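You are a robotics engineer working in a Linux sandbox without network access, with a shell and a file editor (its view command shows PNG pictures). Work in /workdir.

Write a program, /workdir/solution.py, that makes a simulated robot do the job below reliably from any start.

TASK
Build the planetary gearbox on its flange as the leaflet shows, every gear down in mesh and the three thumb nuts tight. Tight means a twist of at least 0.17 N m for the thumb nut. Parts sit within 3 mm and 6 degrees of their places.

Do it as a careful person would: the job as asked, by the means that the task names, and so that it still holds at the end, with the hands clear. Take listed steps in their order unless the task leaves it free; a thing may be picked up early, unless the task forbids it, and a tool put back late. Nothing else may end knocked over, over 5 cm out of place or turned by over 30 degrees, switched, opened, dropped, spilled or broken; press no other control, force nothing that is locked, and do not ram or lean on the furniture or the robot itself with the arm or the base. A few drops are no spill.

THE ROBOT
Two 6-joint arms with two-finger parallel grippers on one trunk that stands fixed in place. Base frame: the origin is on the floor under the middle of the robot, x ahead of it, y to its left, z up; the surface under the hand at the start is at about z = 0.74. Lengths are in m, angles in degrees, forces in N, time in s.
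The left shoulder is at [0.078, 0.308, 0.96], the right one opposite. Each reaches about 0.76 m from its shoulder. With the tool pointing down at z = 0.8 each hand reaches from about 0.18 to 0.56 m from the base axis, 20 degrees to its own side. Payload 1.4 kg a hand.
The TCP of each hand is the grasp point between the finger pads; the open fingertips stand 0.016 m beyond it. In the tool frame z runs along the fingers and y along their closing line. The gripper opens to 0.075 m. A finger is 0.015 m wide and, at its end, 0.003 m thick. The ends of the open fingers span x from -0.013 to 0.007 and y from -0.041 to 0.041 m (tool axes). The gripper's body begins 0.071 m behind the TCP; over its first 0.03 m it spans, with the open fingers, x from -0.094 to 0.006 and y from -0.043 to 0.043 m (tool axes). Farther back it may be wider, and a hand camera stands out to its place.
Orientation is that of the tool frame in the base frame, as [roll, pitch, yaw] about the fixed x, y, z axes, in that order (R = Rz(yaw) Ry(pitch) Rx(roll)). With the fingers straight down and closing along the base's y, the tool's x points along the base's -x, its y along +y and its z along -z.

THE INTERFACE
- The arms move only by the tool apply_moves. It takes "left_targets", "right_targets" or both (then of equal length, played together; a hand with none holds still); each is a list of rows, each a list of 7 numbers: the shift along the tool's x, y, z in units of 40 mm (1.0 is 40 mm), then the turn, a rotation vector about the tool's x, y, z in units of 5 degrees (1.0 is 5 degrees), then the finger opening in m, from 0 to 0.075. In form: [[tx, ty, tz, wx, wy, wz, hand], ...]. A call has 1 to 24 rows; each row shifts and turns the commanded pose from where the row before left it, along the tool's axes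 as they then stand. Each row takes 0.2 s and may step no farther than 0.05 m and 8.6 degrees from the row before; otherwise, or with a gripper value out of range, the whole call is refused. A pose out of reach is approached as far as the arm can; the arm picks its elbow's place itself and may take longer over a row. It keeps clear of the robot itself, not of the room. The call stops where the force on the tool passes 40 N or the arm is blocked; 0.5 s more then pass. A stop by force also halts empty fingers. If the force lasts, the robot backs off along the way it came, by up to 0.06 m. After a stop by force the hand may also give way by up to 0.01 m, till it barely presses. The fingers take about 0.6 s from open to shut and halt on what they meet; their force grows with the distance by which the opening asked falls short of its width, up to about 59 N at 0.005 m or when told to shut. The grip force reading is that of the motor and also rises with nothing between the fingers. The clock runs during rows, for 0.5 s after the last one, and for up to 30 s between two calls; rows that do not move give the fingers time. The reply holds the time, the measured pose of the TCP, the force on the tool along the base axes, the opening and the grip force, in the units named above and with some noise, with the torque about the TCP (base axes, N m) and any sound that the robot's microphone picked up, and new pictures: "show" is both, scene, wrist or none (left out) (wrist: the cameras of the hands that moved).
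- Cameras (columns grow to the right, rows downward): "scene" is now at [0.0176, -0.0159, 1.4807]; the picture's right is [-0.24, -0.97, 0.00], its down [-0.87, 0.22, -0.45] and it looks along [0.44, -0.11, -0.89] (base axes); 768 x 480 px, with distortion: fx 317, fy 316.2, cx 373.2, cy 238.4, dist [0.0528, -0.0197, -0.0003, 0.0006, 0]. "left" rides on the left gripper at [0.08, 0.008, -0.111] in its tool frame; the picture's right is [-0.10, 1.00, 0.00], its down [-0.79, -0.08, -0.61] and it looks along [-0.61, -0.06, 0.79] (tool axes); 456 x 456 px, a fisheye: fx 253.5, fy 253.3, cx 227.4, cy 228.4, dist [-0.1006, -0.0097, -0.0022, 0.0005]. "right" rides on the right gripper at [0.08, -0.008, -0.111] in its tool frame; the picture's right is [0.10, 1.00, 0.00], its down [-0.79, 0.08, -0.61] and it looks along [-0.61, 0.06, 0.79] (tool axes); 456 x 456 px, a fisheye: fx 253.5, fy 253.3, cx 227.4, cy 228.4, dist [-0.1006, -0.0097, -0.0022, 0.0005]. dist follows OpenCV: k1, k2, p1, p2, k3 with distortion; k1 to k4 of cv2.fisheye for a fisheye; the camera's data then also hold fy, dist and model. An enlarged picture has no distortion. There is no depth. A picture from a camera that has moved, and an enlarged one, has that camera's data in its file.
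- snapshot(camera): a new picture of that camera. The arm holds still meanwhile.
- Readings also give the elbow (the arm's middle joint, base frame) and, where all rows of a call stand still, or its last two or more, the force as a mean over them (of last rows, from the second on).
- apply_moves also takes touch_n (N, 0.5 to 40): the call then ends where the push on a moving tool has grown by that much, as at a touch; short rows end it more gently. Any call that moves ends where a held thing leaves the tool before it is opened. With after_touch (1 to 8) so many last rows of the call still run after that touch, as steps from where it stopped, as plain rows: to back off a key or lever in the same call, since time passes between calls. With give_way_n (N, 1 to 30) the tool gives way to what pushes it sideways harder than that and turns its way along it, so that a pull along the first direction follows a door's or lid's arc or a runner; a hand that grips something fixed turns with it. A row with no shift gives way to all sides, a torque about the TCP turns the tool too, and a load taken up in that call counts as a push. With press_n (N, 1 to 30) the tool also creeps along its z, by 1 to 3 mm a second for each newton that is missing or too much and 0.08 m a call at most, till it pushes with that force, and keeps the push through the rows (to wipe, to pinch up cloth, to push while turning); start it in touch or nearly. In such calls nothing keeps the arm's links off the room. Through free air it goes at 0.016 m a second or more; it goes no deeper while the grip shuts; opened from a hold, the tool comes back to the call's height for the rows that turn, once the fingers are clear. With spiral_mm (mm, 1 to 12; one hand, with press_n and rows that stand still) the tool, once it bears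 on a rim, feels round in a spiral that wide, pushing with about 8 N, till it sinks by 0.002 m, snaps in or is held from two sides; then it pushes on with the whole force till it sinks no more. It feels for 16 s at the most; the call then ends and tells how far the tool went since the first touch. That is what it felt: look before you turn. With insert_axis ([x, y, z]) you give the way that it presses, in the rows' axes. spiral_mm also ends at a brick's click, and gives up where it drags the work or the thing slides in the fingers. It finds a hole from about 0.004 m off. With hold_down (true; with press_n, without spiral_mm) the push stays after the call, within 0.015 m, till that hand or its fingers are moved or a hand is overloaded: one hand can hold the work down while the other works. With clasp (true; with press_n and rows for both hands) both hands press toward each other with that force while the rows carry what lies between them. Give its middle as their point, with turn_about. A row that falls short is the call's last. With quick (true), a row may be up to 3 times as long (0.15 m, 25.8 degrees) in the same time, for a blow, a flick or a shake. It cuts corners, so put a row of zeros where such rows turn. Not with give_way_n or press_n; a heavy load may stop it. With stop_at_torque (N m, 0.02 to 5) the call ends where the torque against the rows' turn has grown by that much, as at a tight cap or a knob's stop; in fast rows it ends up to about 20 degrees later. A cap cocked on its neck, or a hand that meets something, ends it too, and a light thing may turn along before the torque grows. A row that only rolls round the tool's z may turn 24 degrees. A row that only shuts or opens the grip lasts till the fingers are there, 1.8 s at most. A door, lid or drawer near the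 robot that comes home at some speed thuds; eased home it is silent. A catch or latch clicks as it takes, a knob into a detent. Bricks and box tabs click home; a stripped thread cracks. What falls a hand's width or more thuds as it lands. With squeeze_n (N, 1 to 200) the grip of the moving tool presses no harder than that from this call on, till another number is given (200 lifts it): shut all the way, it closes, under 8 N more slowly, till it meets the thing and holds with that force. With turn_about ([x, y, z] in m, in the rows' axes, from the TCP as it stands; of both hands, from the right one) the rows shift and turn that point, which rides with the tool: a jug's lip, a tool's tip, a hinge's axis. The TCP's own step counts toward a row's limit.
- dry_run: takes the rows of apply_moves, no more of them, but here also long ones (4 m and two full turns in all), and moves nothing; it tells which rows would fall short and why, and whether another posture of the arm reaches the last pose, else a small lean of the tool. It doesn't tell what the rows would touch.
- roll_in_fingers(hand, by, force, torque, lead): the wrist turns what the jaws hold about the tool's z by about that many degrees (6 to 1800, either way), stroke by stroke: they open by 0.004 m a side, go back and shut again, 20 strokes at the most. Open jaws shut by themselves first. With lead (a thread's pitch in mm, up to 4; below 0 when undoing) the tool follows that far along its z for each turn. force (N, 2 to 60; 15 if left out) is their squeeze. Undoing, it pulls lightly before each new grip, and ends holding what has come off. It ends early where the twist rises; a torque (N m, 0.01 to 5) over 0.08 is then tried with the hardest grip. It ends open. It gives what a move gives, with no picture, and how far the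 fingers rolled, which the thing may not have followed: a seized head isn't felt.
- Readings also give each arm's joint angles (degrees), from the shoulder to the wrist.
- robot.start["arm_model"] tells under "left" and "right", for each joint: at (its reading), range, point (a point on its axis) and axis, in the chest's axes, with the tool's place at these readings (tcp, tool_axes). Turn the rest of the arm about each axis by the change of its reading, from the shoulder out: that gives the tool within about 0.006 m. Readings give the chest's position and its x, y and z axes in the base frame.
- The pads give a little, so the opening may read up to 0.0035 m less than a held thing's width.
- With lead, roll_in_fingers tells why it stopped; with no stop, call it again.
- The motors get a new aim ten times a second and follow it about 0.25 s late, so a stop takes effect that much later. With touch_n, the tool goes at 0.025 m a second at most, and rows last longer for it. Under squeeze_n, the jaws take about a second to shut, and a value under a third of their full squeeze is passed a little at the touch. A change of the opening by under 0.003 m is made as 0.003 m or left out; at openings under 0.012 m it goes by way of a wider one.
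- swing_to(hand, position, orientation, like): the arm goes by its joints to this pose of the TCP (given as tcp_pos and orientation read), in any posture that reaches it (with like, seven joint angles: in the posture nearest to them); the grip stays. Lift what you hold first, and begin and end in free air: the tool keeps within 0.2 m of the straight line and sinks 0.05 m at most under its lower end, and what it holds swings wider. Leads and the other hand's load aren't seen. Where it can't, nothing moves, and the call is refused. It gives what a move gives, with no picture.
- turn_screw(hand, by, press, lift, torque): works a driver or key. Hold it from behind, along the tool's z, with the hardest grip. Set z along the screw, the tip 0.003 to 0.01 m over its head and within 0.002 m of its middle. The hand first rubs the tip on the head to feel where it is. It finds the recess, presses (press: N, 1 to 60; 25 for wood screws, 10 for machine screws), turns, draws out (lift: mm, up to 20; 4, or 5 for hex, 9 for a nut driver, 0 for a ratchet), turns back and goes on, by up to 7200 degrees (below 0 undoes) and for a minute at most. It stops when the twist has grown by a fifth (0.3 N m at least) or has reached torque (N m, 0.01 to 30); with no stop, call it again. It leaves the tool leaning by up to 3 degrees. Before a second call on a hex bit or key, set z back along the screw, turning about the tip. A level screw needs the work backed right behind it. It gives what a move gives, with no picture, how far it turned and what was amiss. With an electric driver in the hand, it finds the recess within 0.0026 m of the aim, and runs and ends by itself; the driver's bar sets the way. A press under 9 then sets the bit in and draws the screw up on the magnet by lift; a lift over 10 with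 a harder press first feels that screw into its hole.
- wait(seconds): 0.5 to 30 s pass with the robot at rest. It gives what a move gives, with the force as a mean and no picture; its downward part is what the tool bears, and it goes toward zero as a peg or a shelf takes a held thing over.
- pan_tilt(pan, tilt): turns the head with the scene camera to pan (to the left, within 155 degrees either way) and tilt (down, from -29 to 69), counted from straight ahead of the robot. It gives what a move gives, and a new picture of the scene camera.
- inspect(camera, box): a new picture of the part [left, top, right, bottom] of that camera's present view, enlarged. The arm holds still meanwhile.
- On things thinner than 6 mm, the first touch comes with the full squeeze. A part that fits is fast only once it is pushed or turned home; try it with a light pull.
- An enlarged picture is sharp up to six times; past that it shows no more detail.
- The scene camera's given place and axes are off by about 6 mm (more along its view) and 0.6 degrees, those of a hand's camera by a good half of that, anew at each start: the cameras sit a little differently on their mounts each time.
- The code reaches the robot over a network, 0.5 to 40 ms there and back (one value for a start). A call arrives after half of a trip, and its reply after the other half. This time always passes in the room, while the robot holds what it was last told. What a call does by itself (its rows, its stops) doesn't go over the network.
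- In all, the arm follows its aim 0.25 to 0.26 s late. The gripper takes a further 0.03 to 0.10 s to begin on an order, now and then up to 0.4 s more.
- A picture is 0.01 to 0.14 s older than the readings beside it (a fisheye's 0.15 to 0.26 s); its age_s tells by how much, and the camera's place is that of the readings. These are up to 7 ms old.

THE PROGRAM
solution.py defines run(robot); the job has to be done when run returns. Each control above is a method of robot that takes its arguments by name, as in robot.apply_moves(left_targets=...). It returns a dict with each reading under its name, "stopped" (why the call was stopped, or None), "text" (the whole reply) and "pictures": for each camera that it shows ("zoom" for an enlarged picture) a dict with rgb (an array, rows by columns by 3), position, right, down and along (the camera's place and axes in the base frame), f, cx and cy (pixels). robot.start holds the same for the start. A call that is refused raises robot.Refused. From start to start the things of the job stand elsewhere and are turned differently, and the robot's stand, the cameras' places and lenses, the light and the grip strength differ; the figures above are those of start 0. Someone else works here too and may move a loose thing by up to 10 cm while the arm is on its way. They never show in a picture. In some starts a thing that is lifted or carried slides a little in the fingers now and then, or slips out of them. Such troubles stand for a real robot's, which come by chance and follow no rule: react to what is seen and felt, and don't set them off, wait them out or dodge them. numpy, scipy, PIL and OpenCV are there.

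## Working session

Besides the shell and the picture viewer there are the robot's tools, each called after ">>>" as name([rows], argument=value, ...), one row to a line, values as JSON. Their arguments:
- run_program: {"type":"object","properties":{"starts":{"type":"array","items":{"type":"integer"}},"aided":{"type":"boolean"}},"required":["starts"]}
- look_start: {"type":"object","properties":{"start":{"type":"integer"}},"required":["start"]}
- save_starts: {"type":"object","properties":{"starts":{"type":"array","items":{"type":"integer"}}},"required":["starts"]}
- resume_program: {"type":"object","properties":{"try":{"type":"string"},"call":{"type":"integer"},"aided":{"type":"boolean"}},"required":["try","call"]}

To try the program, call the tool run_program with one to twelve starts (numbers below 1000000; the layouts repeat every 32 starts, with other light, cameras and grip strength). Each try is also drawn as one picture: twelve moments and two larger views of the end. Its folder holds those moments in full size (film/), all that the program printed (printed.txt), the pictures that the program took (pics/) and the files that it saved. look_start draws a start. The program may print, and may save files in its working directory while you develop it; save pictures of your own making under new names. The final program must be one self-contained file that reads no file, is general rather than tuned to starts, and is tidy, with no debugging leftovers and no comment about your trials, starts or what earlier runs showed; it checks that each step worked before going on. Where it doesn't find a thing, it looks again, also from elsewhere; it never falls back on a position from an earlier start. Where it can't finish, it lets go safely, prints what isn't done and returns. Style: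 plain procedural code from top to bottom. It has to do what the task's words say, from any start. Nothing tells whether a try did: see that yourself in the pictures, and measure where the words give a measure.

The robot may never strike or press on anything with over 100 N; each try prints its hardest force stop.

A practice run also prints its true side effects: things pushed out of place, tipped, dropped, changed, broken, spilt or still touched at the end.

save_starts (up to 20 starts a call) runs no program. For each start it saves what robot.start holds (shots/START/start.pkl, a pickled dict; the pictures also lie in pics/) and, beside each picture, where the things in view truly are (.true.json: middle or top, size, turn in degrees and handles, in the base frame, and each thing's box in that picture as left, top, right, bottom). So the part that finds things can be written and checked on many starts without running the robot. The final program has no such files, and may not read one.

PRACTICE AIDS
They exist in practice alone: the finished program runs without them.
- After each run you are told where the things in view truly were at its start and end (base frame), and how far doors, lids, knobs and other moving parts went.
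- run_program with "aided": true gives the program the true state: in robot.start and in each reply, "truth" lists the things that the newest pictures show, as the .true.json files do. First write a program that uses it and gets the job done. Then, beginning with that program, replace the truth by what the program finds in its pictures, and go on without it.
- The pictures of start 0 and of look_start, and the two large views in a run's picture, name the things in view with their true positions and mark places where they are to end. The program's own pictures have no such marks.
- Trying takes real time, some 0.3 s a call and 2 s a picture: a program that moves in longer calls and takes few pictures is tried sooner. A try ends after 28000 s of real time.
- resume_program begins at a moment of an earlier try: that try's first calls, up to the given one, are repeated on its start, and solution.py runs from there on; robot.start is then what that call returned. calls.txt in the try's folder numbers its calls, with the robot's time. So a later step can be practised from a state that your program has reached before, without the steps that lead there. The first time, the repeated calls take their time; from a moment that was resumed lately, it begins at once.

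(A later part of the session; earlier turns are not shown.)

```bash
cd /workdir && cat src/55_survey.py src/60_plan.py
```

```text
# ---------------------------------------------------------------- surveying the table with the head's camera

CELL = 2.0
GRID = np.stack(np.meshgrid(np.arange(120, 1000, CELL), np.arange(-860, 860, CELL), [TABLE], indexing="ij"), -1)[:, :, 0]
# For each kind: its colour, and the inner radius, outer radius and height of the patch that shows this colour from above.
PATCH = {"flange": ("grey", 0, 60, 14), "cover": ("dull", 0, 45, 10), "ring": ("dull", 34, 47, 18), "blue": ("blue", 0, 26, 25),
         "orange": ("warm", 0, 29, 21), "red": ("red", 0, 12, 11), "planet": ("grey", 0, 13, 12), "bush": ("warm", 0, 19, 13),
         "nut": ("warm", 0, 12, 9), "holder": ("warm", 0, 28, 12)}
# How parts come to lie when they do not stand: tilts of their axis.
LYING = {"blue": [44.0]}
scene = {"lift": 0.0, "edges": None, "bare": None, "spots": {}, "empty": []}


def from_above(view):
    """The log of a picture's colours laid out on the table's plane, and how far inside the picture each cell is."""
    pixels = project(view, GRID)
    size = np.array(view["image"].shape[1::-1])
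    return np.log(sample(view["image"], pixels) + 4), np.minimum(pixels, size - 1 - pixels).min(-1)


def hue_of(colours):
    return colours[..., [0, 2]] - colours[..., 1:2]


def find_table(view):
    """The table's edges, as lines with outward normals."""
    colours, inside = from_above(view)
    colours = cv2.GaussianBlur(colours, (0, 0), 1.5)
    usual = np.median(colours[(np.abs(GRID[..., 0] - 480) < 120) & (np.abs(GRID[..., 1]) < 400) & (inside > 0)], axis=0)
    wood = (norm(hue_of(colours - usual)) < 0.11) & (colours[..., 1] > usual[1] - 0.5) & (inside > 0)
    _, labels, stats, _ = cv2.connectedComponentsWithStats(cv2.morphologyEx(wood.astype(np.uint8), cv2.MORPH_OPEN, np.ones((9, 9))))
    scene["bare"] = labels == 1 + stats[1:, cv2.CC_STAT_AREA].argmax()
    scene["edges"] = ConvexHull(GRID[scene["bare"]][:, :2]).equations


def room_to_edge(p):
    return -(p[..., :2] @ scene["edges"][:, :2].T + scene["edges"][:, 2]).max(-1)


def colour_maps(views):
    """For each colour, how much each cell of the table looks like it, taken from the view that shows the cell best."""
    best, tints = np.zeros(GRID.shape[:2]), np.zeros(GRID.shape, np.float32)
    top = room_to_edge(GRID[::4, ::4]).repeat(4, 0).repeat(4, 1)[:GRID.shape[0], :GRID.shape[1]] > 3
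    for rank, view in enumerate(views):
        colours, inside = from_above(view)
        valid = top & (inside > 0)
        if (valid & scene["bare"]).sum() < 500:
            continue
        wood = (valid & (norm(hue_of(colours) - np.median(hue_of(colours[valid & scene["bare"]]), axis=0)) < 0.09)).astype(np.float32)
        tint = colours - cv2.blur(colours * wood[..., None], (61, 61)) / (cv2.blur(wood, (61, 61))[..., None] + 1e-4)
        merit = np.where(valid, inside + 1 if rank else 0.5, 0)
        tints[merit > best], best = tint[merit > best], np.maximum(best, merit)
    (red, blue), light = np.moveaxis(hue_of(tints), -1, 0), tints[..., 1]
    ramp = lambda x, low, high: np.clip((x - low) / (high - low), 0, 1)
    grey = ramp(blue - red, 0.14, 0.24) * ramp(blue, 0.06, 0.12) * ramp(blue - red, 0.85, 0.65)
    maps = {"grey": grey, "dull": grey * ramp(light, 0.35, 0.2), "blue": ramp(blue - red, 0.65, 0.85),
            "red": ramp(red, 0.3, 0.45) * ramp(light, -0.3, -0.5)}
    maps["warm"] = np.maximum.reduce([ramp(-blue, 0.06, 0.16), ramp(light, 0.05, 0.15), ramp(-light, 0.3, 0.5)]) * (1 - np.maximum.reduce(list(maps.values())))
    return maps


def spots_for(kind, maps, eye):
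    """The likeliest places of a kind's middle, best first."""
    colour, inner, outer, height = PATCH[kind]
    reach = int(outer / CELL) + 5
    radii = np.hypot(*np.mgrid[-reach:reach + 1, -reach:reach + 1]) * CELL
    patch, round_it = (radii >= inner) & (radii <= outer), ((radii > outer + 3) & (radii <= outer + 9)) | (radii < inner - 8)
    score = cv2.filter2D(maps[colour], -1, (patch / patch.sum() - 0.7 * round_it / round_it.sum()).astype(np.float32))
    spots = []
    while score.max() > 0.13 and len(spots) < COUNT[kind] + 14:
        p = GRID[np.unravel_index(score.argmax(), score.shape)]
        score[norm(GRID[..., :2] - p[:2]) < outer + 8] = 0
        spots.append(p + (eye - p) * height / (eye[2] - TABLE) * [1, 1, 0])
    return spots


def resting_pose(kind, p, R):
    """A part turned by R, with its middle over p and its lowest point on the table."""
    middle = R @ UP * HEIGHT[kind] / 2
    return frame((p[0] - middle[0], p[1] - middle[1], TABLE - (SHAPES[kind]["skin"] @ R.T)[:, 2].min()), R)


def lying_poses(kind, p, tilts, step):
    """A part at p with its axis tipped by each of the tilts, every way and turned every way, about step degrees apart."""
    return [resting_pose(kind, p, turn((0, 0, way)) @ turn((0, tilt, 0)) @ turn((0, 0, spin))) for tilt in np.array(tilts) * DEG
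            for way in np.linspace(0, 2 * np.pi, max(1, round(360 / step * np.sin(tilt))), endpoint=False)
            for spin in np.arange(0, PERIOD.get(kind, 1), 30 if kind in ("blue", "orange") and tilt % np.pi else 15) * DEG]


def best_view(views, p):
    """The enlarged view that has p most in its middle, or else the whole one."""
    inside = [min(*pixel, *(view["image"].shape[1::-1] - pixel)) for view in views[1:] for pixel in [project(view, p)]]
    return views[1 + int(np.argmax(inside))] if max(inside) > 25 else views[0]


def fit_from_head(views, group, poses, radius, tilting=0.6 * DEG, height=2.5):
    view, step = best_view(views, poses[0][:3, 3] + 15 * UP), 2.0
    others = [(SHAPES[thing["kind"]], thing["T"]) for thing in things if norm(thing["T"][:2, 3] - poses[0][:2, 3]) < 130
              and thing["where"] == "table" and thing["kind"] != group[0][0]["kind"]]
    spread = [radius, radius, height, tilting, tilting, 10 * DEG]
    T, support, _ = search([view], group, poses, disc_of_shifts(radius, step), step, spread, others, tries=2)
    trace_fit(view, group, T, others, support)  #DBG
    return T, support


def level(T):
    return upright(T[0, 3], T[1, 3], TABLE, yaw_of(T))


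def taken(kind, p):
    """Whether a known thing stands where a part of this kind would have to be at p."""
    for thing in things:
        apart = norm(middle_of(thing)[:2] - p[:2])
        if thing["kind"] == "leaflet":
            x, y, _ = apply(inverse(thing["T"]), p)
            if x > 0 and abs(y) < 210 + 0.45 * x:
                return True
        elif thing["where"] == "table" and apart < 0.7 * (SIZE[thing["kind"]] + SIZE[kind]):
            return True
    return False


def missing(kind):
    return COUNT[kind] - len(the(kind))


def find_flange(views, spots):
    """Looks for the flange, with what is built on it, first where it was."""
    known = the("flange")
    group = group_of(known[0]) if known else [(SHAPES["flange"], np.eye(4))]
    starts = [spun(thing["T"], 6 * DEG, 3 * DEG) for thing in known] + [spun(frame(p), (180 if stack() else 60) * DEG, 4 * DEG) for p in spots if p[0] < 740][:6]
    for poses in starts:
        T, support = fit_from_head(views, group, poses, 14, height=2.5 if known else 12)
        if support > 0.6:
            if not known:
                scene["lift"] += TABLE - T[2, 3]
            move_thing((known or [add_thing("flange", level(T))])[0], level(T))
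            return True
    return False


def find_leaflet(view):
    behind = shifted(frame(the("flange")[0]["T"][:3, 3]), [150, 0, 0])
    T, support, _ = search([view], [(SHAPES["leaflet"], np.eye(4))], spun(behind, 20 * DEG, 1.5 * DEG), disc_of_shifts(140, 6), 6,
                           [20, 20, 3, DEG, DEG, 5 * DEG])
    trace_fit(view, [(SHAPES["leaflet"], np.eye(4))], T, [], support)  #DBG
    add_thing("leaflet", level(T) if support > 0.35 else shifted(behind, [-40, 0, 0]))


def find_parts(views, kind, spots):
    group, turning = [(SHAPES[kind], np.eye(4))], PERIOD.get(kind, 0) / 2 * DEG
    least = 0.46 if kind == "planet" else 0.62
    built = [(SHAPES[thing["kind"]], thing["T"]) for thing in the("flange") + stack()]
    spots = scene["spots"][kind] = [p for p in spots if seen(views[0], p[None] + 9 * UP, built)[0]]
    for tilt in [0] + LYING.get(kind, []):
        fits = []
        for p in spots:
            if taken(kind, p) or sum(support > least + 0.15 for _, support in fits) >= missing(kind):
                continue
            if tilt == 0:
                T, support = fit_from_head(views, group, spun(frame(p), turning, 2.5 / SIZE[kind]), 22 if kind == "holder" else 11)
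                fits.append((level(T), support))
            else:
                fits.append(fit_from_head(views, group, lying_poses(kind, p, [tilt], 10), 13, 4 * DEG))
        trace("survey", kind, tilt, np.array([support for _, support in fits]))  #DBG
        fits = [(T, support - 0.12 * sum(other == kind and norm((T[:3, 3] - p)[:2]) < 15 for other, p in scene["empty"])) for T, support in fits]
        for T, support in sorted(fits, key=lambda fit: -fit[1]):
            if support > least and missing(kind) and not taken(kind, T[:3, 3]):
                add_thing(kind, T)


def head_view(picture):
    view = make_view(picture)
    return dict(view, pose=shifted(view["pose"], scene["lift"] * UP))


def survey_views(robot, pan, tilt):
    """The whole picture of the table, then enlarged ones that together cover the part within reach."""
    reply = robot.pan_tilt(pan=pan, tilt=tilt)
    trace_picture("scene", reply)  #DBG
    views = [head_view(reply["pictures"]["scene"])]
    views[0]["number"] = CUR["pic"]  #DBG
    if scene["edges"] is None:
        find_table(views[0])
    front = GRID[room_to_edge(GRID[:, GRID.shape[1] // 2]).clip(None, 0).argmax(), 0, 0]
    for ahead, sides in ((115, (-400, 0, 400)), (365, (-420, 0, 420))):
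        for side in sides:
            reply = robot.inspect(camera="scene", box=zoom_box(views[0], np.array([front + ahead, side, TABLE]), 155, 40))
            trace_picture("scene", reply)  #DBG
            views.append(head_view(reply["pictures"]["zoom"]))
            views[-1]["number"] = CUR["pic"]  #DBG
    return views


def read_survey(views):
    """Finds the flange and the things that are missing. Returns whether the flange was seen."""
    maps, eye = colour_maps(views), views[0]["pose"][:3, 3]
    if not find_flange(views, spots_for("flange", maps, eye)):
        return False
    if missing("leaflet"):
        for view in views:
            view["pose"] = shifted(view["given"], scene["lift"] * UP)
        find_table(views[0])
        find_leaflet(views[0])
        maps = colour_maps(views)
    for kind in list(PATCH)[1:]:
        if missing(kind):
            find_parts(views, kind, spots_for(kind, maps, eye))
    return True


# ---------------------------------------------------------------- keeping clear, and choosing grips and places

PAD = np.array([-0.5, 0.0, 16.0])
# The gripper's body, its camera and the wrist, as boxes in the tool's frame with some room round them.
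HAND_BOXES = np.array([[(-100, -50, -101), (12, 50, -66)], [(8, -38, -160), (112, 38, -88)], [(-100, -55, -300), (15, 55, -101)]], float)
# For each kind: how far from its axis it is gripped, how high the fingertips are for building it in and for moving it, its width there.
GRIP = {"flange": (49, 27, 27, 5), "bush": (0, 11, 7, 38), "blue": (0, 19, 19, 58), "orange": (0, 17, 13, 58),
        "ring": (39.3, 15.5, 13, 9.5), "planet": (0, 10, 4, 26.3), "red": (0, 26, 26, 9.8), "cover": (0, 16.5, 16.5, 26),
        "nut": (0, 4.5, 3, 23.6)}
BUILDING_LEANS = (0, 8, 16)
MOVING_LEANS = (0, 10, 20, 28, 36, 43, 50)
# How far from upright a part may be let go and still come to stand.
LEEWAY = {"blue": 5, "orange": 12}
work = {"spot": None, "setbacks": 0, "unsure": True, "lost": []}
dice = np.random.default_rng(0)


def corners_of(boxes):
    return np.array([(x, y, z) for low, high in boxes for x in (low[0], high[0]) for y in (low[1], high[1]) for z in (low[2], high[2])])


def obstacles(p=None, skip=None):
    near = [apply(thing["T"], SHAPES[thing["kind"]]["skin"]) for thing in things if thing["where"] != "hand" and thing is not skip]
    points = np.vstack(near + [np.zeros((1, 3))])
    return points if p is None else points[norm(points[:, :2] - p[:2]) < np.clip(130 + 2 * (points[:, 2] - p[2]), 130, 350)]


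def load_boxes(arm):
    if not arm["held"]:
        return np.zeros((0, 2, 3))
    points = apply(arm["hold"], SHAPES[arm["held"]["kind"]]["skin"])
    return np.array([[points.min(0), points.max(0)]])


def lowest(T, width, load=()):
    """How high above the table the lowest point of the hand and its load is."""
    fingers = [(x, side * width / 2, z) for z, back, front, _, _ in FINGER for x in (back, front) for side in (1, -1)]
    return apply(T, np.vstack([fingers, corners_of([*HAND_BOXES, *load])]))[:, 2].min() - TABLE


def clearance(T, width, points, load=()):
    """How far the hand at T, opened to width, stays from the points."""
    if len(points) == 0:
        return 99.0
    P = apply(inverse(T), points)
    back, front, inner, outer = (np.interp(-P[:, 2], -FINGER[:, 0], FINGER[:, k]) for k in (1, 2, 3, 4))
    across = np.abs(P[:, 1]) - width / 2
    gaps = np.stack([np.maximum(0.72 * (back - P[:, 0]), P[:, 0] - front), np.maximum(inner - across, across - outer),
                     np.maximum(P[:, 2] - 16, -70 - P[:, 2])], 1)
    return min(norm(gap.clip(0)).min() for gap in [gaps] + [np.maximum(low - P, P - high) for low, high in [*HAND_BOXES, *load]])


def route(arm, T, height, pull):
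    """Joint angles to T by way of poses that high above the table and that far drawn in, or None."""
    stations = [arm["now"]]
    for U in (tool_now(arm), T) if height else ():
        lift = max(0, height - lowest(U, arm["grip"], load_boxes(arm))) * UP
        for inward in sorted(range(0, 400, 20), key=lambda inward: abs(inward - pull - 5)):
            q = reachable(arm, shifted(U, lift - polar(np.clip(distance_from(arm, U[:3, 3]) - 280, 0, inward), bearing(arm, U[:3, 3]))))
            if q is not None:
                stations.append(q)
                break
    stations.append(reachable(arm, T))
    if stations[-1] is None:
        return None
    return [q for a, b in zip(stations, stations[1:]) if np.abs(a - b).max() > 0.2 * DEG or b is stations[-1] for q in joint_path(arm, a, b)]


def travel(arm, T, grip=None, alone=True):
    """Takes the hand to T by the lowest way that keeps clear of everything, with the other arm parked."""
    for other in arms.values():
        if alone and other is not arm:
            park(other)
    regain_aim(arm)
    points, load = obstacles(), load_boxes(arm)
    width = arm["width"] if grip is None else grip
    room_at = lambda U: min(clearance(U, width, points, load), lowest(U, width, load))
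    wanted, best = min(14, room_at(tool_now(arm)) - 2, room_at(T) - 2), (-99, None)
    for height, pull in ((0, 0), (75, 0), (135, 0), (135, 80), (160, 200)):
        path = route(arm, T, height, pull)
        if path is None:
            raise RuntimeError("a pose is out of reach")
        poses = [true_pose(arm, (a + b) / 2) for a, b in zip(path, path[1:])] + [true_pose(arm, q) for q in path]
        away = np.array([min(norm(U[:3, 3] - T[:3, 3]), norm(U[:3, 3] - tool_now(arm)[:3, 3])) for U in poses])
        spare = (np.array([room_at(U) - 3 * (not clear_of_trunk(U)) for U in poses]) - np.minimum(wanted + 0.3 * away, 20)).min()
        best = max(best, (spare, path), key=lambda option: option[0])
        if spare >= 0:
            break
    trace("   travel", arm["hand"], height, pull, "spare", float(best[0]), "rows", len(best[1]), T[:3, 3])  #DBG
    arm["parked"] = False
    if drive(arm, best[1], grip):
        raise RuntimeError("the arm was stopped on its way")
    relax(arm)


def park(arm):
    """Swings an arm out to its side, away from the other one and out of the head's view."""
    if not arm["parked"]:
        if not things:
            drive(arm, joint_path(arm, arm["now"], reachable(arm, tool_pose(out_from(arm, 230, bearing(arm, tool_now(arm)[:3, 3]), 990), heading_of(tool_now(arm))))))
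        travel(arm, tool_pose(out_from(arm, 240, arm["side"] * 65 * DEG, 960), arm["side"] * 65 * DEG), alone=False)
        arm["parked"] = True


def grips(kind, leans, building):
    """The tool's poses in a part's frame at which it can be gripped, each with its lean."""
    radius, height = GRIP[kind][0], GRIP[kind][1 if building else 2]
    for heading in (np.arange(15, 360, 30) if kind == "planet" else np.arange(5, 360, 10)) * DEG:
        ways = THIRDS if kind == "flange" else (heading + 90 * DEG, heading - 90 * DEG) if radius else (0,)
        for way in ways:
            for lean in np.array(leans) * DEG:
                yield tool_pose(polar(radius, way, height + 7 * abs(np.sin(lean))), heading, lean) @ frame(-PAD), lean


def all_grips(kind):
    """As grips, from all sides, for a part that does not stand."""
    radius, middle = GRIP[kind][0], np.mean(GRIP[kind][1:3]) + 4.5
    for heading in (np.arange(15, 360, 30) if kind == "planet" else np.arange(5, 360, 10)) * DEG:
        for way in (heading + 90 * DEG, heading - 90 * DEG) if radius else (0,):
            for lean in np.arange(-170, 181, 10) * DEG:
                for height in middle + np.array([0, -3, 3]):
                    yield tool_pose(polar(radius, way, height), heading, lean) @ frame((-2.5, 0, -12)), lean


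def room_round(thing):
    return 3.5 if thing["where"] == "work" else 6


def opening_for(kind, room):
    return min(OPEN, max(14, GRIP[kind][3] + 2 * room))


def pose_cost(arm, T, width, points, known):
    """How awkward a pose of the hand is; infinite where it would touch something or is plainly out of reach."""
    wrist = apply(T, [-44, 0, -240])
    way = bearing(arm, wrist)
    stretch, twist = norm(wrist - out_from(arm, 20, way, arm["points"][1][2])), abs(wrap(heading_of(T) - way))
    if stretch > 520 or twist > 108 * DEG or distance_from(arm, T[:3, 3]) < 230:
        return np.inf
    key = (T[:3] * [200, 200, 200, 1]).round().tobytes()
    if key not in known:
        known[key] = clearance(shifted(T, 3.5 * UP), width, points) if lowest(T, width) > 1 else 0
    if known[key] < 2.5:
        return np.inf
    return (max(0, stretch - 450) / 40) ** 2 + (twist / (70 * DEG)) ** 2 + (max(0, 9 - known[key]) / 3) ** 2


def can_work_at(arm, T, lift):
    return all(reachable(arm, shifted(T, d)) is not None for d in (lift * UP, polar(4, bearing(arm, T[:3, 3]), -4)))


def whim():
    """A random extra cost, so that after repeated setbacks another way is tried."""
    return 8 * dice.random() * (work["setbacks"] > 1)


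def plan_transfer(thing, seats, leans, building, hands=HANDS, lift=30):
    """The best arm, grip and seat for taking a thing to one of the seats, given as (cost, pose), or None."""
    kind, options, known = thing["kind"], [], {}
    here = obstacles(thing["T"][:3, 3])
    there = {S[:3, 3].round().tobytes(): S[:3, 3] for _, S in seats}
    there = {key: obstacles(p, thing) for key, p in there.items()}
    for hand in hands:
        arm = arms[hand]
        for G, lean in grips(kind, leans, building):
            cost = pose_cost(arm, thing["T"] @ G, opening_for(kind, room_round(thing)), here, known) + (lean / ((14 if building else 30) * DEG)) ** 2
            if cost < np.inf:
                options.append((cost + 0.5 * arm["parked"] + whim(), hand, G))
    plans = []
    for cost, hand, G in sorted(options, key=lambda option: option[0]):
        if plans and cost + min(extra for extra, _ in seats) > plans[0][0]:
            break
        arm, ends = arms[hand], []
        if not can_work_at(arm, thing["T"] @ G, 30):
            continue
        for extra, S in seats:
            if not plans or cost + extra < plans[0][0]:
                ends.append((cost + extra + pose_cost(arm, S @ G, opening_for(kind, 3.5), there[S[:3, 3].round().tobytes()], known), S))
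        for total, S in sorted(ends, key=lambda end: end[0])[:6]:
            if total < (plans[0][0] if plans else np.inf) and can_work_at(arm, S @ G, lift):
                plans = [(total, arm, G, S)]
    return plans[0][1:] if plans else None


def plan_righting(thing, hands):
    """As plan_transfer, for standing a part up at a free place, or else for laying it there with its top toward the arm."""
    kind, options, known = thing["kind"], [], {}
    here, leeway, lying = obstacles(thing["T"][:3, 3]), LEEWAY.get(kind, 22) * DEG, min(tilt_of(thing["T"]), 90 * DEG)
    for G, lean in all_grips(kind):
        T = thing["T"] @ G
        for hand in hands if T[2, 2] < -0.5 and abs(T[2, 1]) < 0.45 else ():
            cost = pose_cost(arms[hand], T, opening_for(kind, room_round(thing)), here, known) + (T[2, 1] / 0.2) ** 2 + (T[2, 0] / 0.5) ** 2 + whim()
            for last_lean in np.arange(-40, 41, 10) * DEG if cost < np.inf else ():
                left = abs(wrap(last_lean - lean))
                extra = 2 * (left / leeway) ** 2 if left < leeway else 14 + abs(left - lying) / (2 * DEG)
                if extra < 22:
                    options.append((cost + extra + (last_lean / (30 * DEG)) ** 2, hand, G, last_lean, left < leeway))
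    places, best = [(cost, p, obstacles(p, thing)) for cost, p in free_places(thing)[:30]], (np.inf, None)
    for cost, hand, G, lean, stands in sorted(options, key=lambda option: option[0]):
        arm = arms[hand]
        if cost + 1 > best[0]:
            break
        for extra, p, there in places if can_work_at(arm, thing["T"] @ G, 30) else ():
            for twist in np.arange(-90, 91, 30) * DEG if cost + extra < best[0] else ():
                S = resting_pose(kind, p, (tool_pose(p, bearing(arm, p) + twist, lean) @ inverse(G))[:3, :3])
                astray = 0 if stands else abs(wrap(np.arctan2(S[1, 2], S[0, 2]) - bearing(arm, p) - np.pi))
                total = cost + extra + astray / (30 * DEG) + pose_cost(arm, S @ G, opening_for(kind, 6), there, known)
                if total < best[0] and can_work_at(arm, S @ G, 30):
                    best = (total, (arm, G, S))
    return best[1]


def distance_to_way(P, a, b):
    """How far the points P lie, seen from above, from the line between a and b."""
    P, a, way = P[..., :2], a[:2], (b - a)[:2]
    return norm(P - a - np.clip((P - a) @ way / max(way @ way, 1e-9), 0, 1)[..., None] * way)


def in_the_way(P):
    """For each loose thing, whether it would hinder bringing the flange to each of the points P and building there."""
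    start = the("flange")[0]["T"][:3, 3]
    loose = [thing for thing in things if thing["where"] == "table" and thing["kind"] not in ("flange", "leaflet")]
    middles, sizes = np.array([middle_of(thing) for thing in loose]).reshape(-1, 3), np.array([SIZE[thing["kind"]] for thing in loose])
    return loose, np.array([distance_to_way(middles, start, p) < sizes + (78 if norm(p - start) > 1 else 0) for p in P])


def choose_work_spot():
    """A place for the flange where an upright hand reaches all of it, with few parts to move out of its way."""
    start = the("flange")[0]["T"][:3, 3]
    P = np.vstack([start, GRID[:200:5, 305:560:5].reshape(-1, 3)])
    near, far = np.sort([distance_from(arm, P) for arm in arms.values()], axis=0)
    P, near, far = (x[(room_to_edge(P) > 85) & (P[:, 0] > 335) & (near > 300) & (near < 395)] for x in (P, near, far))
    loose, hinders = in_the_way(P)
    effort = np.array([1.0 if thing["kind"] in GRIP else 1e3 for thing in loose])
    cost = ((near - 355).clip(0) / 22) ** 2 + ((far - 420).clip(0) / 50) ** 2 + hinders @ effort + norm(P - start) / 150
    return P[cost.argmin()]


def free_places(thing):
    """Free places on the table for a thing, as (cost, point), the cheaper the better it can be built in from there."""
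    P, size = GRID[:270:7, 130:730:7].reshape(-1, 3), SIZE[thing["kind"]]
    room = np.minimum(room_to_edge(P) + 8, distance_to_way(P, the("flange")[0]["T"][:3, 3], work["spot"]) - 72) - size
    for other in things:
        if other["kind"] == "leaflet":
            x, y, _ = apply(inverse(other["T"]), P).T
            room = np.minimum(room, np.maximum(-x, np.abs(y) - 210) - 30 - size)
        elif other is not thing and other["where"] == "table":
            room = np.minimum(room, norm(P[:, :2] - middle_of(other)[:2]) - SIZE[other["kind"]] - size)
    cost = np.min([((distance_from(arm, P) - 420).clip(0) / 22) ** 2 + ((300 - distance_from(arm, P)).clip(0) / 15) ** 2 for arm in builders(thing)], axis=0)
    cost = cost + ((40 - room).clip(0) / 10) ** 2 + norm(P - thing["T"][:3, 3]) / 300
    places = []
    for k in np.argsort(np.where(room > 16, cost, np.inf))[:(room > 16).sum()]:
        if all(norm(P[k] - p) > 45 for _, p in places) and len(places) < 60:
            places.append((cost[k], P[k]))
    return places


def builders(thing):
    """The arms that are near enough to the work spot to build a thing in."""
    nearest, other = sorted(arms.values(), key=lambda arm: distance_from(arm, work["spot"]))
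    fit = distance_from(other, work["spot"]) < 465 and thing.get("moves", 0) < 1
    return [nearest, other] if fit else [nearest]
```

```bash
cd /workdir && cat src/70_handle.py
```

```text
# ---------------------------------------------------------------- taking, moving and putting down

def allowed(across, height, tilt, yaw):
    return np.array([across, across, height, tilt * DEG, tilt * DEG, yaw * DEG])


def set_grip(arm, opening):
    """Moves the fingers and waits till they are still."""
    relax(arm, 5, opening)
    for _ in range(3):
        if abs(arm["width"] - opening) < 1.5 or (opening == 0 and arm["squeeze"] > 25):
            break
        relax(arm, 3)


def rise(arm, height):
    for share in (1, 0.7, 0.4, 0.2):
        if go_straight(arm, shifted(tool_now(arm), share * height * UP), 9):
            break
    relax(arm)


def forget(thing):
    """Notes that a part has to be looked for anew, first round where it was last."""
    for arm in arms.values():
        if arm["held"] is thing:
            thing["T"], arm["held"] = tool_now(arm) @ arm["hold"], None
    if thing["kind"] != "flange":
        things[:] = [other for other in things if other is not thing]
        work["lost"].append(thing)
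        scene["empty"] += [(thing["kind"], thing["T"][:3, 3])] * (thing["where"] == "table")


def lose(thing, why):
    forget(thing)
    raise RuntimeError(f"the {thing['kind']} {why}")


def stands(thing):
    return thing["where"] == "table" and tilt_of(thing["T"]) < DEG


def find_loose(arm, thing):
    """Measures a thing that is not held, whether it stands on the table or not. Returns its pose as the hand sees it."""
    if stands(thing):
        view = locate(arm, thing, 8 if arm["landmark"] is thing else 14) or locate(arm, thing, 35)
        if view is None:
            lose(thing, "is not where it was")
        return level(view["seen at"]) @ frame((view["seen at"][2, 3] - TABLE) * UP)
    view = look(arm, middle_of(thing), max(SIZE[thing["kind"]], HEIGHT[thing["kind"]] * 0.6) + 14)
    poses = spun(thing["T"], PERIOD.get(thing["kind"], 0) / 2 * DEG, 10 * DEG)
    T, _, _ = search([view], group_of(thing), poses, disc_of_shifts(12, 2), 2, allowed(8, 4, 8, 8), neighbours(thing), 5)
    T, support, _ = refine([view], group_of(thing), T, T, allowed(8, 4, 8, 8), neighbours(thing))
    if thing["kind"] not in PERIOD:
        T = T @ upright(yaw=yaw_of(inverse(T) @ thing["T"]))
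    trace("find", thing["kind"], support, difference(T, thing["T"]) / SC, "tilt", tilt_of(T) / DEG)  #DBG
    trace_fit(view, group_of(thing), T, neighbours(thing), support, "find")  #DBG
    if support < LEAST_SUPPORT:
        lose(thing, "is not where it was")
    thing["T"] = T
    return T


def above(arm, T, thing, gap):
    """The pose T raised till the fingertips are gap higher than a thing's top, or as far as the arm can."""
    top = apply(thing["T"], SHAPES[thing["kind"]]["skin"])[:, 2].max()
    lift = top + gap - apply(T, PAD)[2]
    for inward in range(0, 100, 10):
        U = shifted(T, lift * UP - polar(inward, bearing(arm, T[:3, 3])))
        if reachable(arm, U) is not None:
            return U
    raise RuntimeError(f"the {thing['kind']} is out of reach")


def close_on(arm, thing, G):
    """Brings the open fingers round a thing at the grip G and shuts them."""
    kind = thing["kind"]
    roomy = clearance(thing["T"] @ G, opening_for(kind, 8), obstacles(thing["T"][:3, 3])) > 5
    travel(arm, above(arm, thing["T"] @ G, thing, 12), opening_for(kind, 8 if roomy else min(5, room_round(thing))))
    seen_at = find_loose(arm, thing)
    T = seen_at @ G
    if norm((T - tool_now(arm))[:2, 3]) > 2.5:
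        go_straight(arm, shifted(T, min(tool_now(arm)[2, 3] - T[2, 3], 30) * UP), 8, hold=0)
    if not go_straight(arm, T, 6):
        raise RuntimeError(f"the hand could not get down to the {kind}")
    relax(arm)
    if tool_now(arm)[2, 3] - T[2, 3] > 4.5:
        raise RuntimeError(f"the fingers landed on something by the {kind}")
    settle(arm, T, PAD, allowed(1.8, 1.1, 1.2, 3))
    set_grip(arm, 0)
    trace("grip", kind, "width", arm["width"], "squeeze", arm["squeeze"], difference(tool_now(arm), T) / SC)  #DBG
    if abs(arm["width"] - GRIP[kind][3]) > 4:
        set_grip(arm, opening_for(kind, 8))
        raise RuntimeError(f"the fingers did not close on the {kind}")
    return seen_at


def take(arm, thing, G):
    seen_at = close_on(arm, thing, G)
    # The pads draw the part to the middle between them and set it parallel to them.
    off = inverse(tool_now(arm)) @ seen_at @ G
    arm["hold"] = frame((off[0, 3], 0, off[2, 3]), turn((0, turn_vector(off[:3, :3])[1], 0))) @ inverse(G)
    height = max(30, STUD_TOP + 8 - apply(seen_at, SHAPES[thing["kind"]]["skin"])[:, 2].min() + TABLE) if thing["where"] == "work" else 30
    arm["held"], arm["landmark"], thing["where"] = thing, None, "hand"
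    rise(arm, height)
    check_hold(arm)


def check_grip(arm):
    if arm["width"] < EMPTY:
        lose(arm["held"], "slipped out of the fingers")


def check_hold(arm):
    """Measures how the held part sits in the fingers. Returns whether it could be made out."""
    check_grip(arm)
    thing, tool = arm["held"], tool_now(arm)
    kind = thing["kind"]
    thing["T"] = before = tool @ arm["hold"]
    view = look(arm, middle_of(thing), max(SIZE[kind], HEIGHT[kind] * 0.6) + 6)
    view = dict(view, blockers=view["blockers"][:1])
    others = neighbours(thing)
    T, support, _ = search([view], group_of(thing), spun(before, 2 * DEG, 2 * DEG), disc_of_shifts(2.5, 0.8), 0.8, allowed(2, 2, 2, 4), others, tries=2)
    if support < LEAST_SUPPORT + 0.15:
        pivot = tool @ frame(PAD - 5 * UP)
        poses = [U for a in np.arange(-20, 21, 5) * DEG for U in spun(pivot @ frame(R=turn((0, a, 0))) @ inverse(pivot) @ before, 10 * DEG * (kind in PERIOD), 5 * DEG)]
        wide = search([view], group_of(thing), poses, disc_of_shifts(8, 1.6, (-6, -3, 0, 3)), 1.6, allowed(4, 3, 4, 5), others, tries=4)
        T, support = wide[:2] if wide[1] > support + 0.03 else (T, support)
    if kind not in PERIOD:
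        T = T @ upright(yaw=yaw_of(inverse(T) @ before))
    trace("hold", kind, "sup", support, "change", difference(T, before) / SC, "tilt", tilt_of(T) / DEG)  #DBG
    trace_fit(view, group_of(thing), T, others, support, "hold")  #DBG
    if support > LEAST_SUPPORT - 0.1:
        thing["T"], arm["hold"] = T, inverse(tool) @ T
    return support > LEAST_SUPPORT - 0.1


def lower(arm, T, stride, swing=None, entry=np.inf):
    """Lowers the hand toward T stride by stride, pressing lightly where it is held up. Returns how far above T it ends.

    With swing it also wiggles the held part there, round in a circle and so far about its axis; less so at the entry's height."""
    stuck = 0
    while True:
        check_grip(arm)
        left = tool_now(arm)[2, 3] - T[2, 3]
        if left < 0.5 or (left < 2.3 and stuck) or stuck >= (2 if swing is None else 3 if left > entry - 2 else 5):
            return left
        goal = shifted(T, max(left - (min(5 + stuck, 7) if stuck else stride), -3.5) * UP)
        path = straight_path(arm, shifted(T, left * UP), goal, arm["now"], 4)
        if path and stuck > 1:
            for a in np.arange(10) * 45 * DEG:
                d = np.r_[polar(1.0, a), 0, 0, swing * np.sin(a)] * stuck * (a < 400 * DEG)
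                q = joints_for(arm, nudged(goal @ arm["hold"], d) @ inverse(arm["hold"]), path[-1])
                path += [] if q is None else [q, q]
        if path is None or drive(arm, path, free=False):
            raise RuntimeError("the hand was stopped on its way down")
        gained = left - (tool_now(arm)[2, 3] - T[2, 3])
        stuck = stuck + 1 if gained < 0.45 * min(stride, left + 1, 5) else 0
        trace("   lower", "left", float(left - gained), "stuck", stuck, difference(tool_now(arm) @ arm["hold"], T @ arm["hold"])[[0, 1, 3, 4, 5]] / SC[[0, 1, 3, 4, 5]], "F", arm["force"])  #DBG


def let_go(arm, where, room):
    thing = arm["held"]
    thing["T"], thing["where"], arm["held"] = tool_now(arm) @ arm["hold"], where, None
    set_grip(arm, opening_for(thing["kind"], room))
    return thing


def put_down(arm, S):
    kind = arm["held"]["kind"]
    travel(arm, shifted(S @ inverse(arm["hold"]), 22 * UP))
    known = check_hold(arm)
    T = S @ inverse(arm["hold"])
    if reachable(arm, T) is None or lowest(T, arm["width"]) < 0.5:
        T = shifted(tool_now(arm), -min(lowest(tool_now(arm), arm["width"]) - 1, apply(arm["held"]["T"], SHAPES[kind]["skin"])[:, 2].min() - TABLE) * UP)
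    go_straight(arm, shifted(T, (9 if known else 18) * UP), 6)
    lower(arm, shifted(T, -10 * UP), 6)
    relax(arm)
    thing = let_go(arm, "table", 6)
    thing["T"] = level(S) if tilt_of(S) < LEEWAY.get(kind, 22) * DEG else S
    rise(arm, HEIGHT[kind] - GRIP[kind][2] + 20)
    find_loose(arm, thing)


def set_aside(arm):
    """Puts what the hand holds down at a free place, upright if the hand can lean that far."""
    thing = arm["held"]
    check_hold(arm)
    G = inverse(arm["hold"])
    lean = np.arctan2(-G[2, 0], -G[2, 2])
    for share in (1, 0.5, 0):
        for _, p in free_places(thing):
            points = obstacles(p)
            for twist in np.array([0, 30, -30, 60, -60, 90, -90]) * DEG:
                S = resting_pose(thing["kind"], p, (tool_pose(p, bearing(arm, p) + twist, share * lean) @ arm["hold"])[:3, :3])
                T = shifted(S @ G, np.clip(2 - lowest(S @ G, OPEN), 0, 5) * UP)
                if pose_cost(arm, T, opening_for(thing["kind"], 6), points, {}) < 10 and can_work_at(arm, T, 30):
                    return put_down(arm, S)
    raise RuntimeError(f"no free place was found for the {thing['kind']}")


def look_first(arm, thing, G):
    travel(arm, above(arm, thing["T"] @ G, thing, 35), OPEN)
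    find_loose(arm, thing)


def shift_thing(thing):
    """Moves a thing to a free place from which it can better be built in."""
    def plan(hands):
        seats = [(cost, upright(*p, yaw + yaw_of(thing["T"]))) for cost, p in free_places(thing) for yaw in np.arange(0, 360, 30) * DEG]
        found = tilt_of(thing["T"]) < 15 * DEG and plan_transfer(thing, seats, MOVING_LEANS, False, hands)
        found = found or plan_righting(thing, hands)
        if found is None:
            raise RuntimeError(f"no way was found to move the {thing['kind']}")
        return found
    arm, G, _ = plan(HANDS)
    look_first(arm, thing, G)
    arm, G, S = plan([arm["hand"]])
    trace("SHIFT", thing["kind"], arm["hand"], thing["T"][:2, 3], "to", S[:2, 3], "lean", tilt_of(G @ frame(R=POINTING_DOWN)) / DEG, "tilt", tilt_of(thing["T"]) / DEG, "to", tilt_of(S) / DEG)  #DBG
    take(arm, thing, G)
    put_down(arm, S)
    thing["moves"] = thing.get("moves", 0) + 1


def draw_flange():
    """Draws the flange over the table to the work spot by its foremost stud."""
    flange, options, known = the("flange")[0], [], {}
    way, points = (work["spot"] - flange["T"][:3, 3]), obstacles(flange["T"][:3, 3])
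    for arm in arms.values():
        for G, lean in grips("flange", MOVING_LEANS, False):
            G = shifted(G, STAGE_HEIGHT * len(the("ring", "stack")) * UP + HEIGHT["cover"] / 2 * len(the("cover", "stack")) * UP)
            T = flange["T"] @ G
            ahead = unit(way[:2]) @ unit((apply(T, PAD) - flange["T"][:3, 3])[:2])
            cost = pose_cost(arm, T, opening_for("flange", 8), points, known) + 6 * (1 - ahead) + (lean / (30 * DEG)) ** 2 + whim()
            options.append((cost + 2 * (1 - abs(np.cos(heading_of(T) - np.arctan2(way[1], way[0])))), arm["hand"], G))
    for cost, hand, G in sorted(options, key=lambda option: option[0]):
        arm = arms[hand]
        if cost == np.inf:
            raise RuntimeError("the flange is out of reach")
        if can_work_at(arm, flange["T"] @ G, 90) and reachable(arm, shifted(flange["T"] @ G, unit(way) * min(norm(way), 90))) is not None:
            break
    trace("DRAW", hand, flange["T"][:2, 3], "to", work["spot"][:2], "lean", tilt_of(G @ frame(R=POINTING_DOWN)) / DEG)  #DBG
    close_on(arm, flange, G)
    held_at = tool_now(arm)
    for _ in range(int(norm(way) / 30) + 3):
        way, begin = work["spot"] - flange["T"][:3, 3], tool_now(arm)
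        stud = apply(begin, PAD) - flange["T"][:3, 3]
        if norm(way) < 22 or abs(way[:2] @ unit(stud[:2])) < 6:
            break
        goal = frame(np.r_[begin[:2, 3] + (unit(way) * min(norm(way), 40))[:2], held_at[2, 3]], held_at[:3, :3])
        arrived = pull_to(arm, goal)
        move_thing(flange, shifted(flange["T"], (tool_now(arm) - begin)[:3, 3] * [1, 1, 0]))
        fit_drawn_flange(arm, flange)
        if not arrived:
            break
    relax(arm, 4)
    regain_aim(arm)
    set_grip(arm, opening_for("flange", 8))
    rise(arm, STUD_TOP - GRIP["flange"][1] + 15)
    set_landmark(arm, flange, 8, 10 * DEG)
    find_loose(arm, flange)


def pull_to(arm, T):
    """Moves toward T against a load, letting the aim run ahead of the joints by as much as it takes. Returns whether it got there."""
    most, distances = np.array([5, 6, 8, 20, 20, 10]) * DEG, [np.inf] * 4
    for _ in range(12):
        left = difference(T, tool_now(arm))
        distances.append(norm(left[:2]))
        if distances[-1] < 4:
            return True
        if distances[-5] - distances[-1] < 2:
            break
        left[:2] *= min(1, 9 / norm(left[:2]))
        q = joints_for(arm, nudged(tool_now(arm), left), arm["now"])
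        if q is None:
            break
        aim = arm["now"] + (arm["aim"] + q - 2 * arm["now"]).clip(-most, most)
        if not clear_of_trunk(shifted(read_pose(arm, aim), [10, 0, 0])):
            break
        if send(arm, [(aim + arm["aim"]) / 2, aim, aim]):
            raise RuntimeError("the flange would not slide")
        trace("   pull", difference(T, tool_now(arm)) / SC, "lead", (arm["aim"] - arm["now"]) / DEG)  #DBG
    return False


def fit_drawn_flange(arm, flange):
    view = look(arm, middle_of(flange), 90)
    T, support, _ = search([view], group_of(flange), spun(flange["T"], 30 * DEG, 3.5 * DEG), disc_of_shifts(28, 3.5), 3.5, allowed(20, 4, 3, 20))
    trace("drawn", support, T[:3, 3], "tilt", tilt_of(T) / DEG)  #DBG
    trace_fit(view, group_of(flange), T, [], support)  #DBG
    if support > 0.45:
        move_thing(flange, level(T))
```

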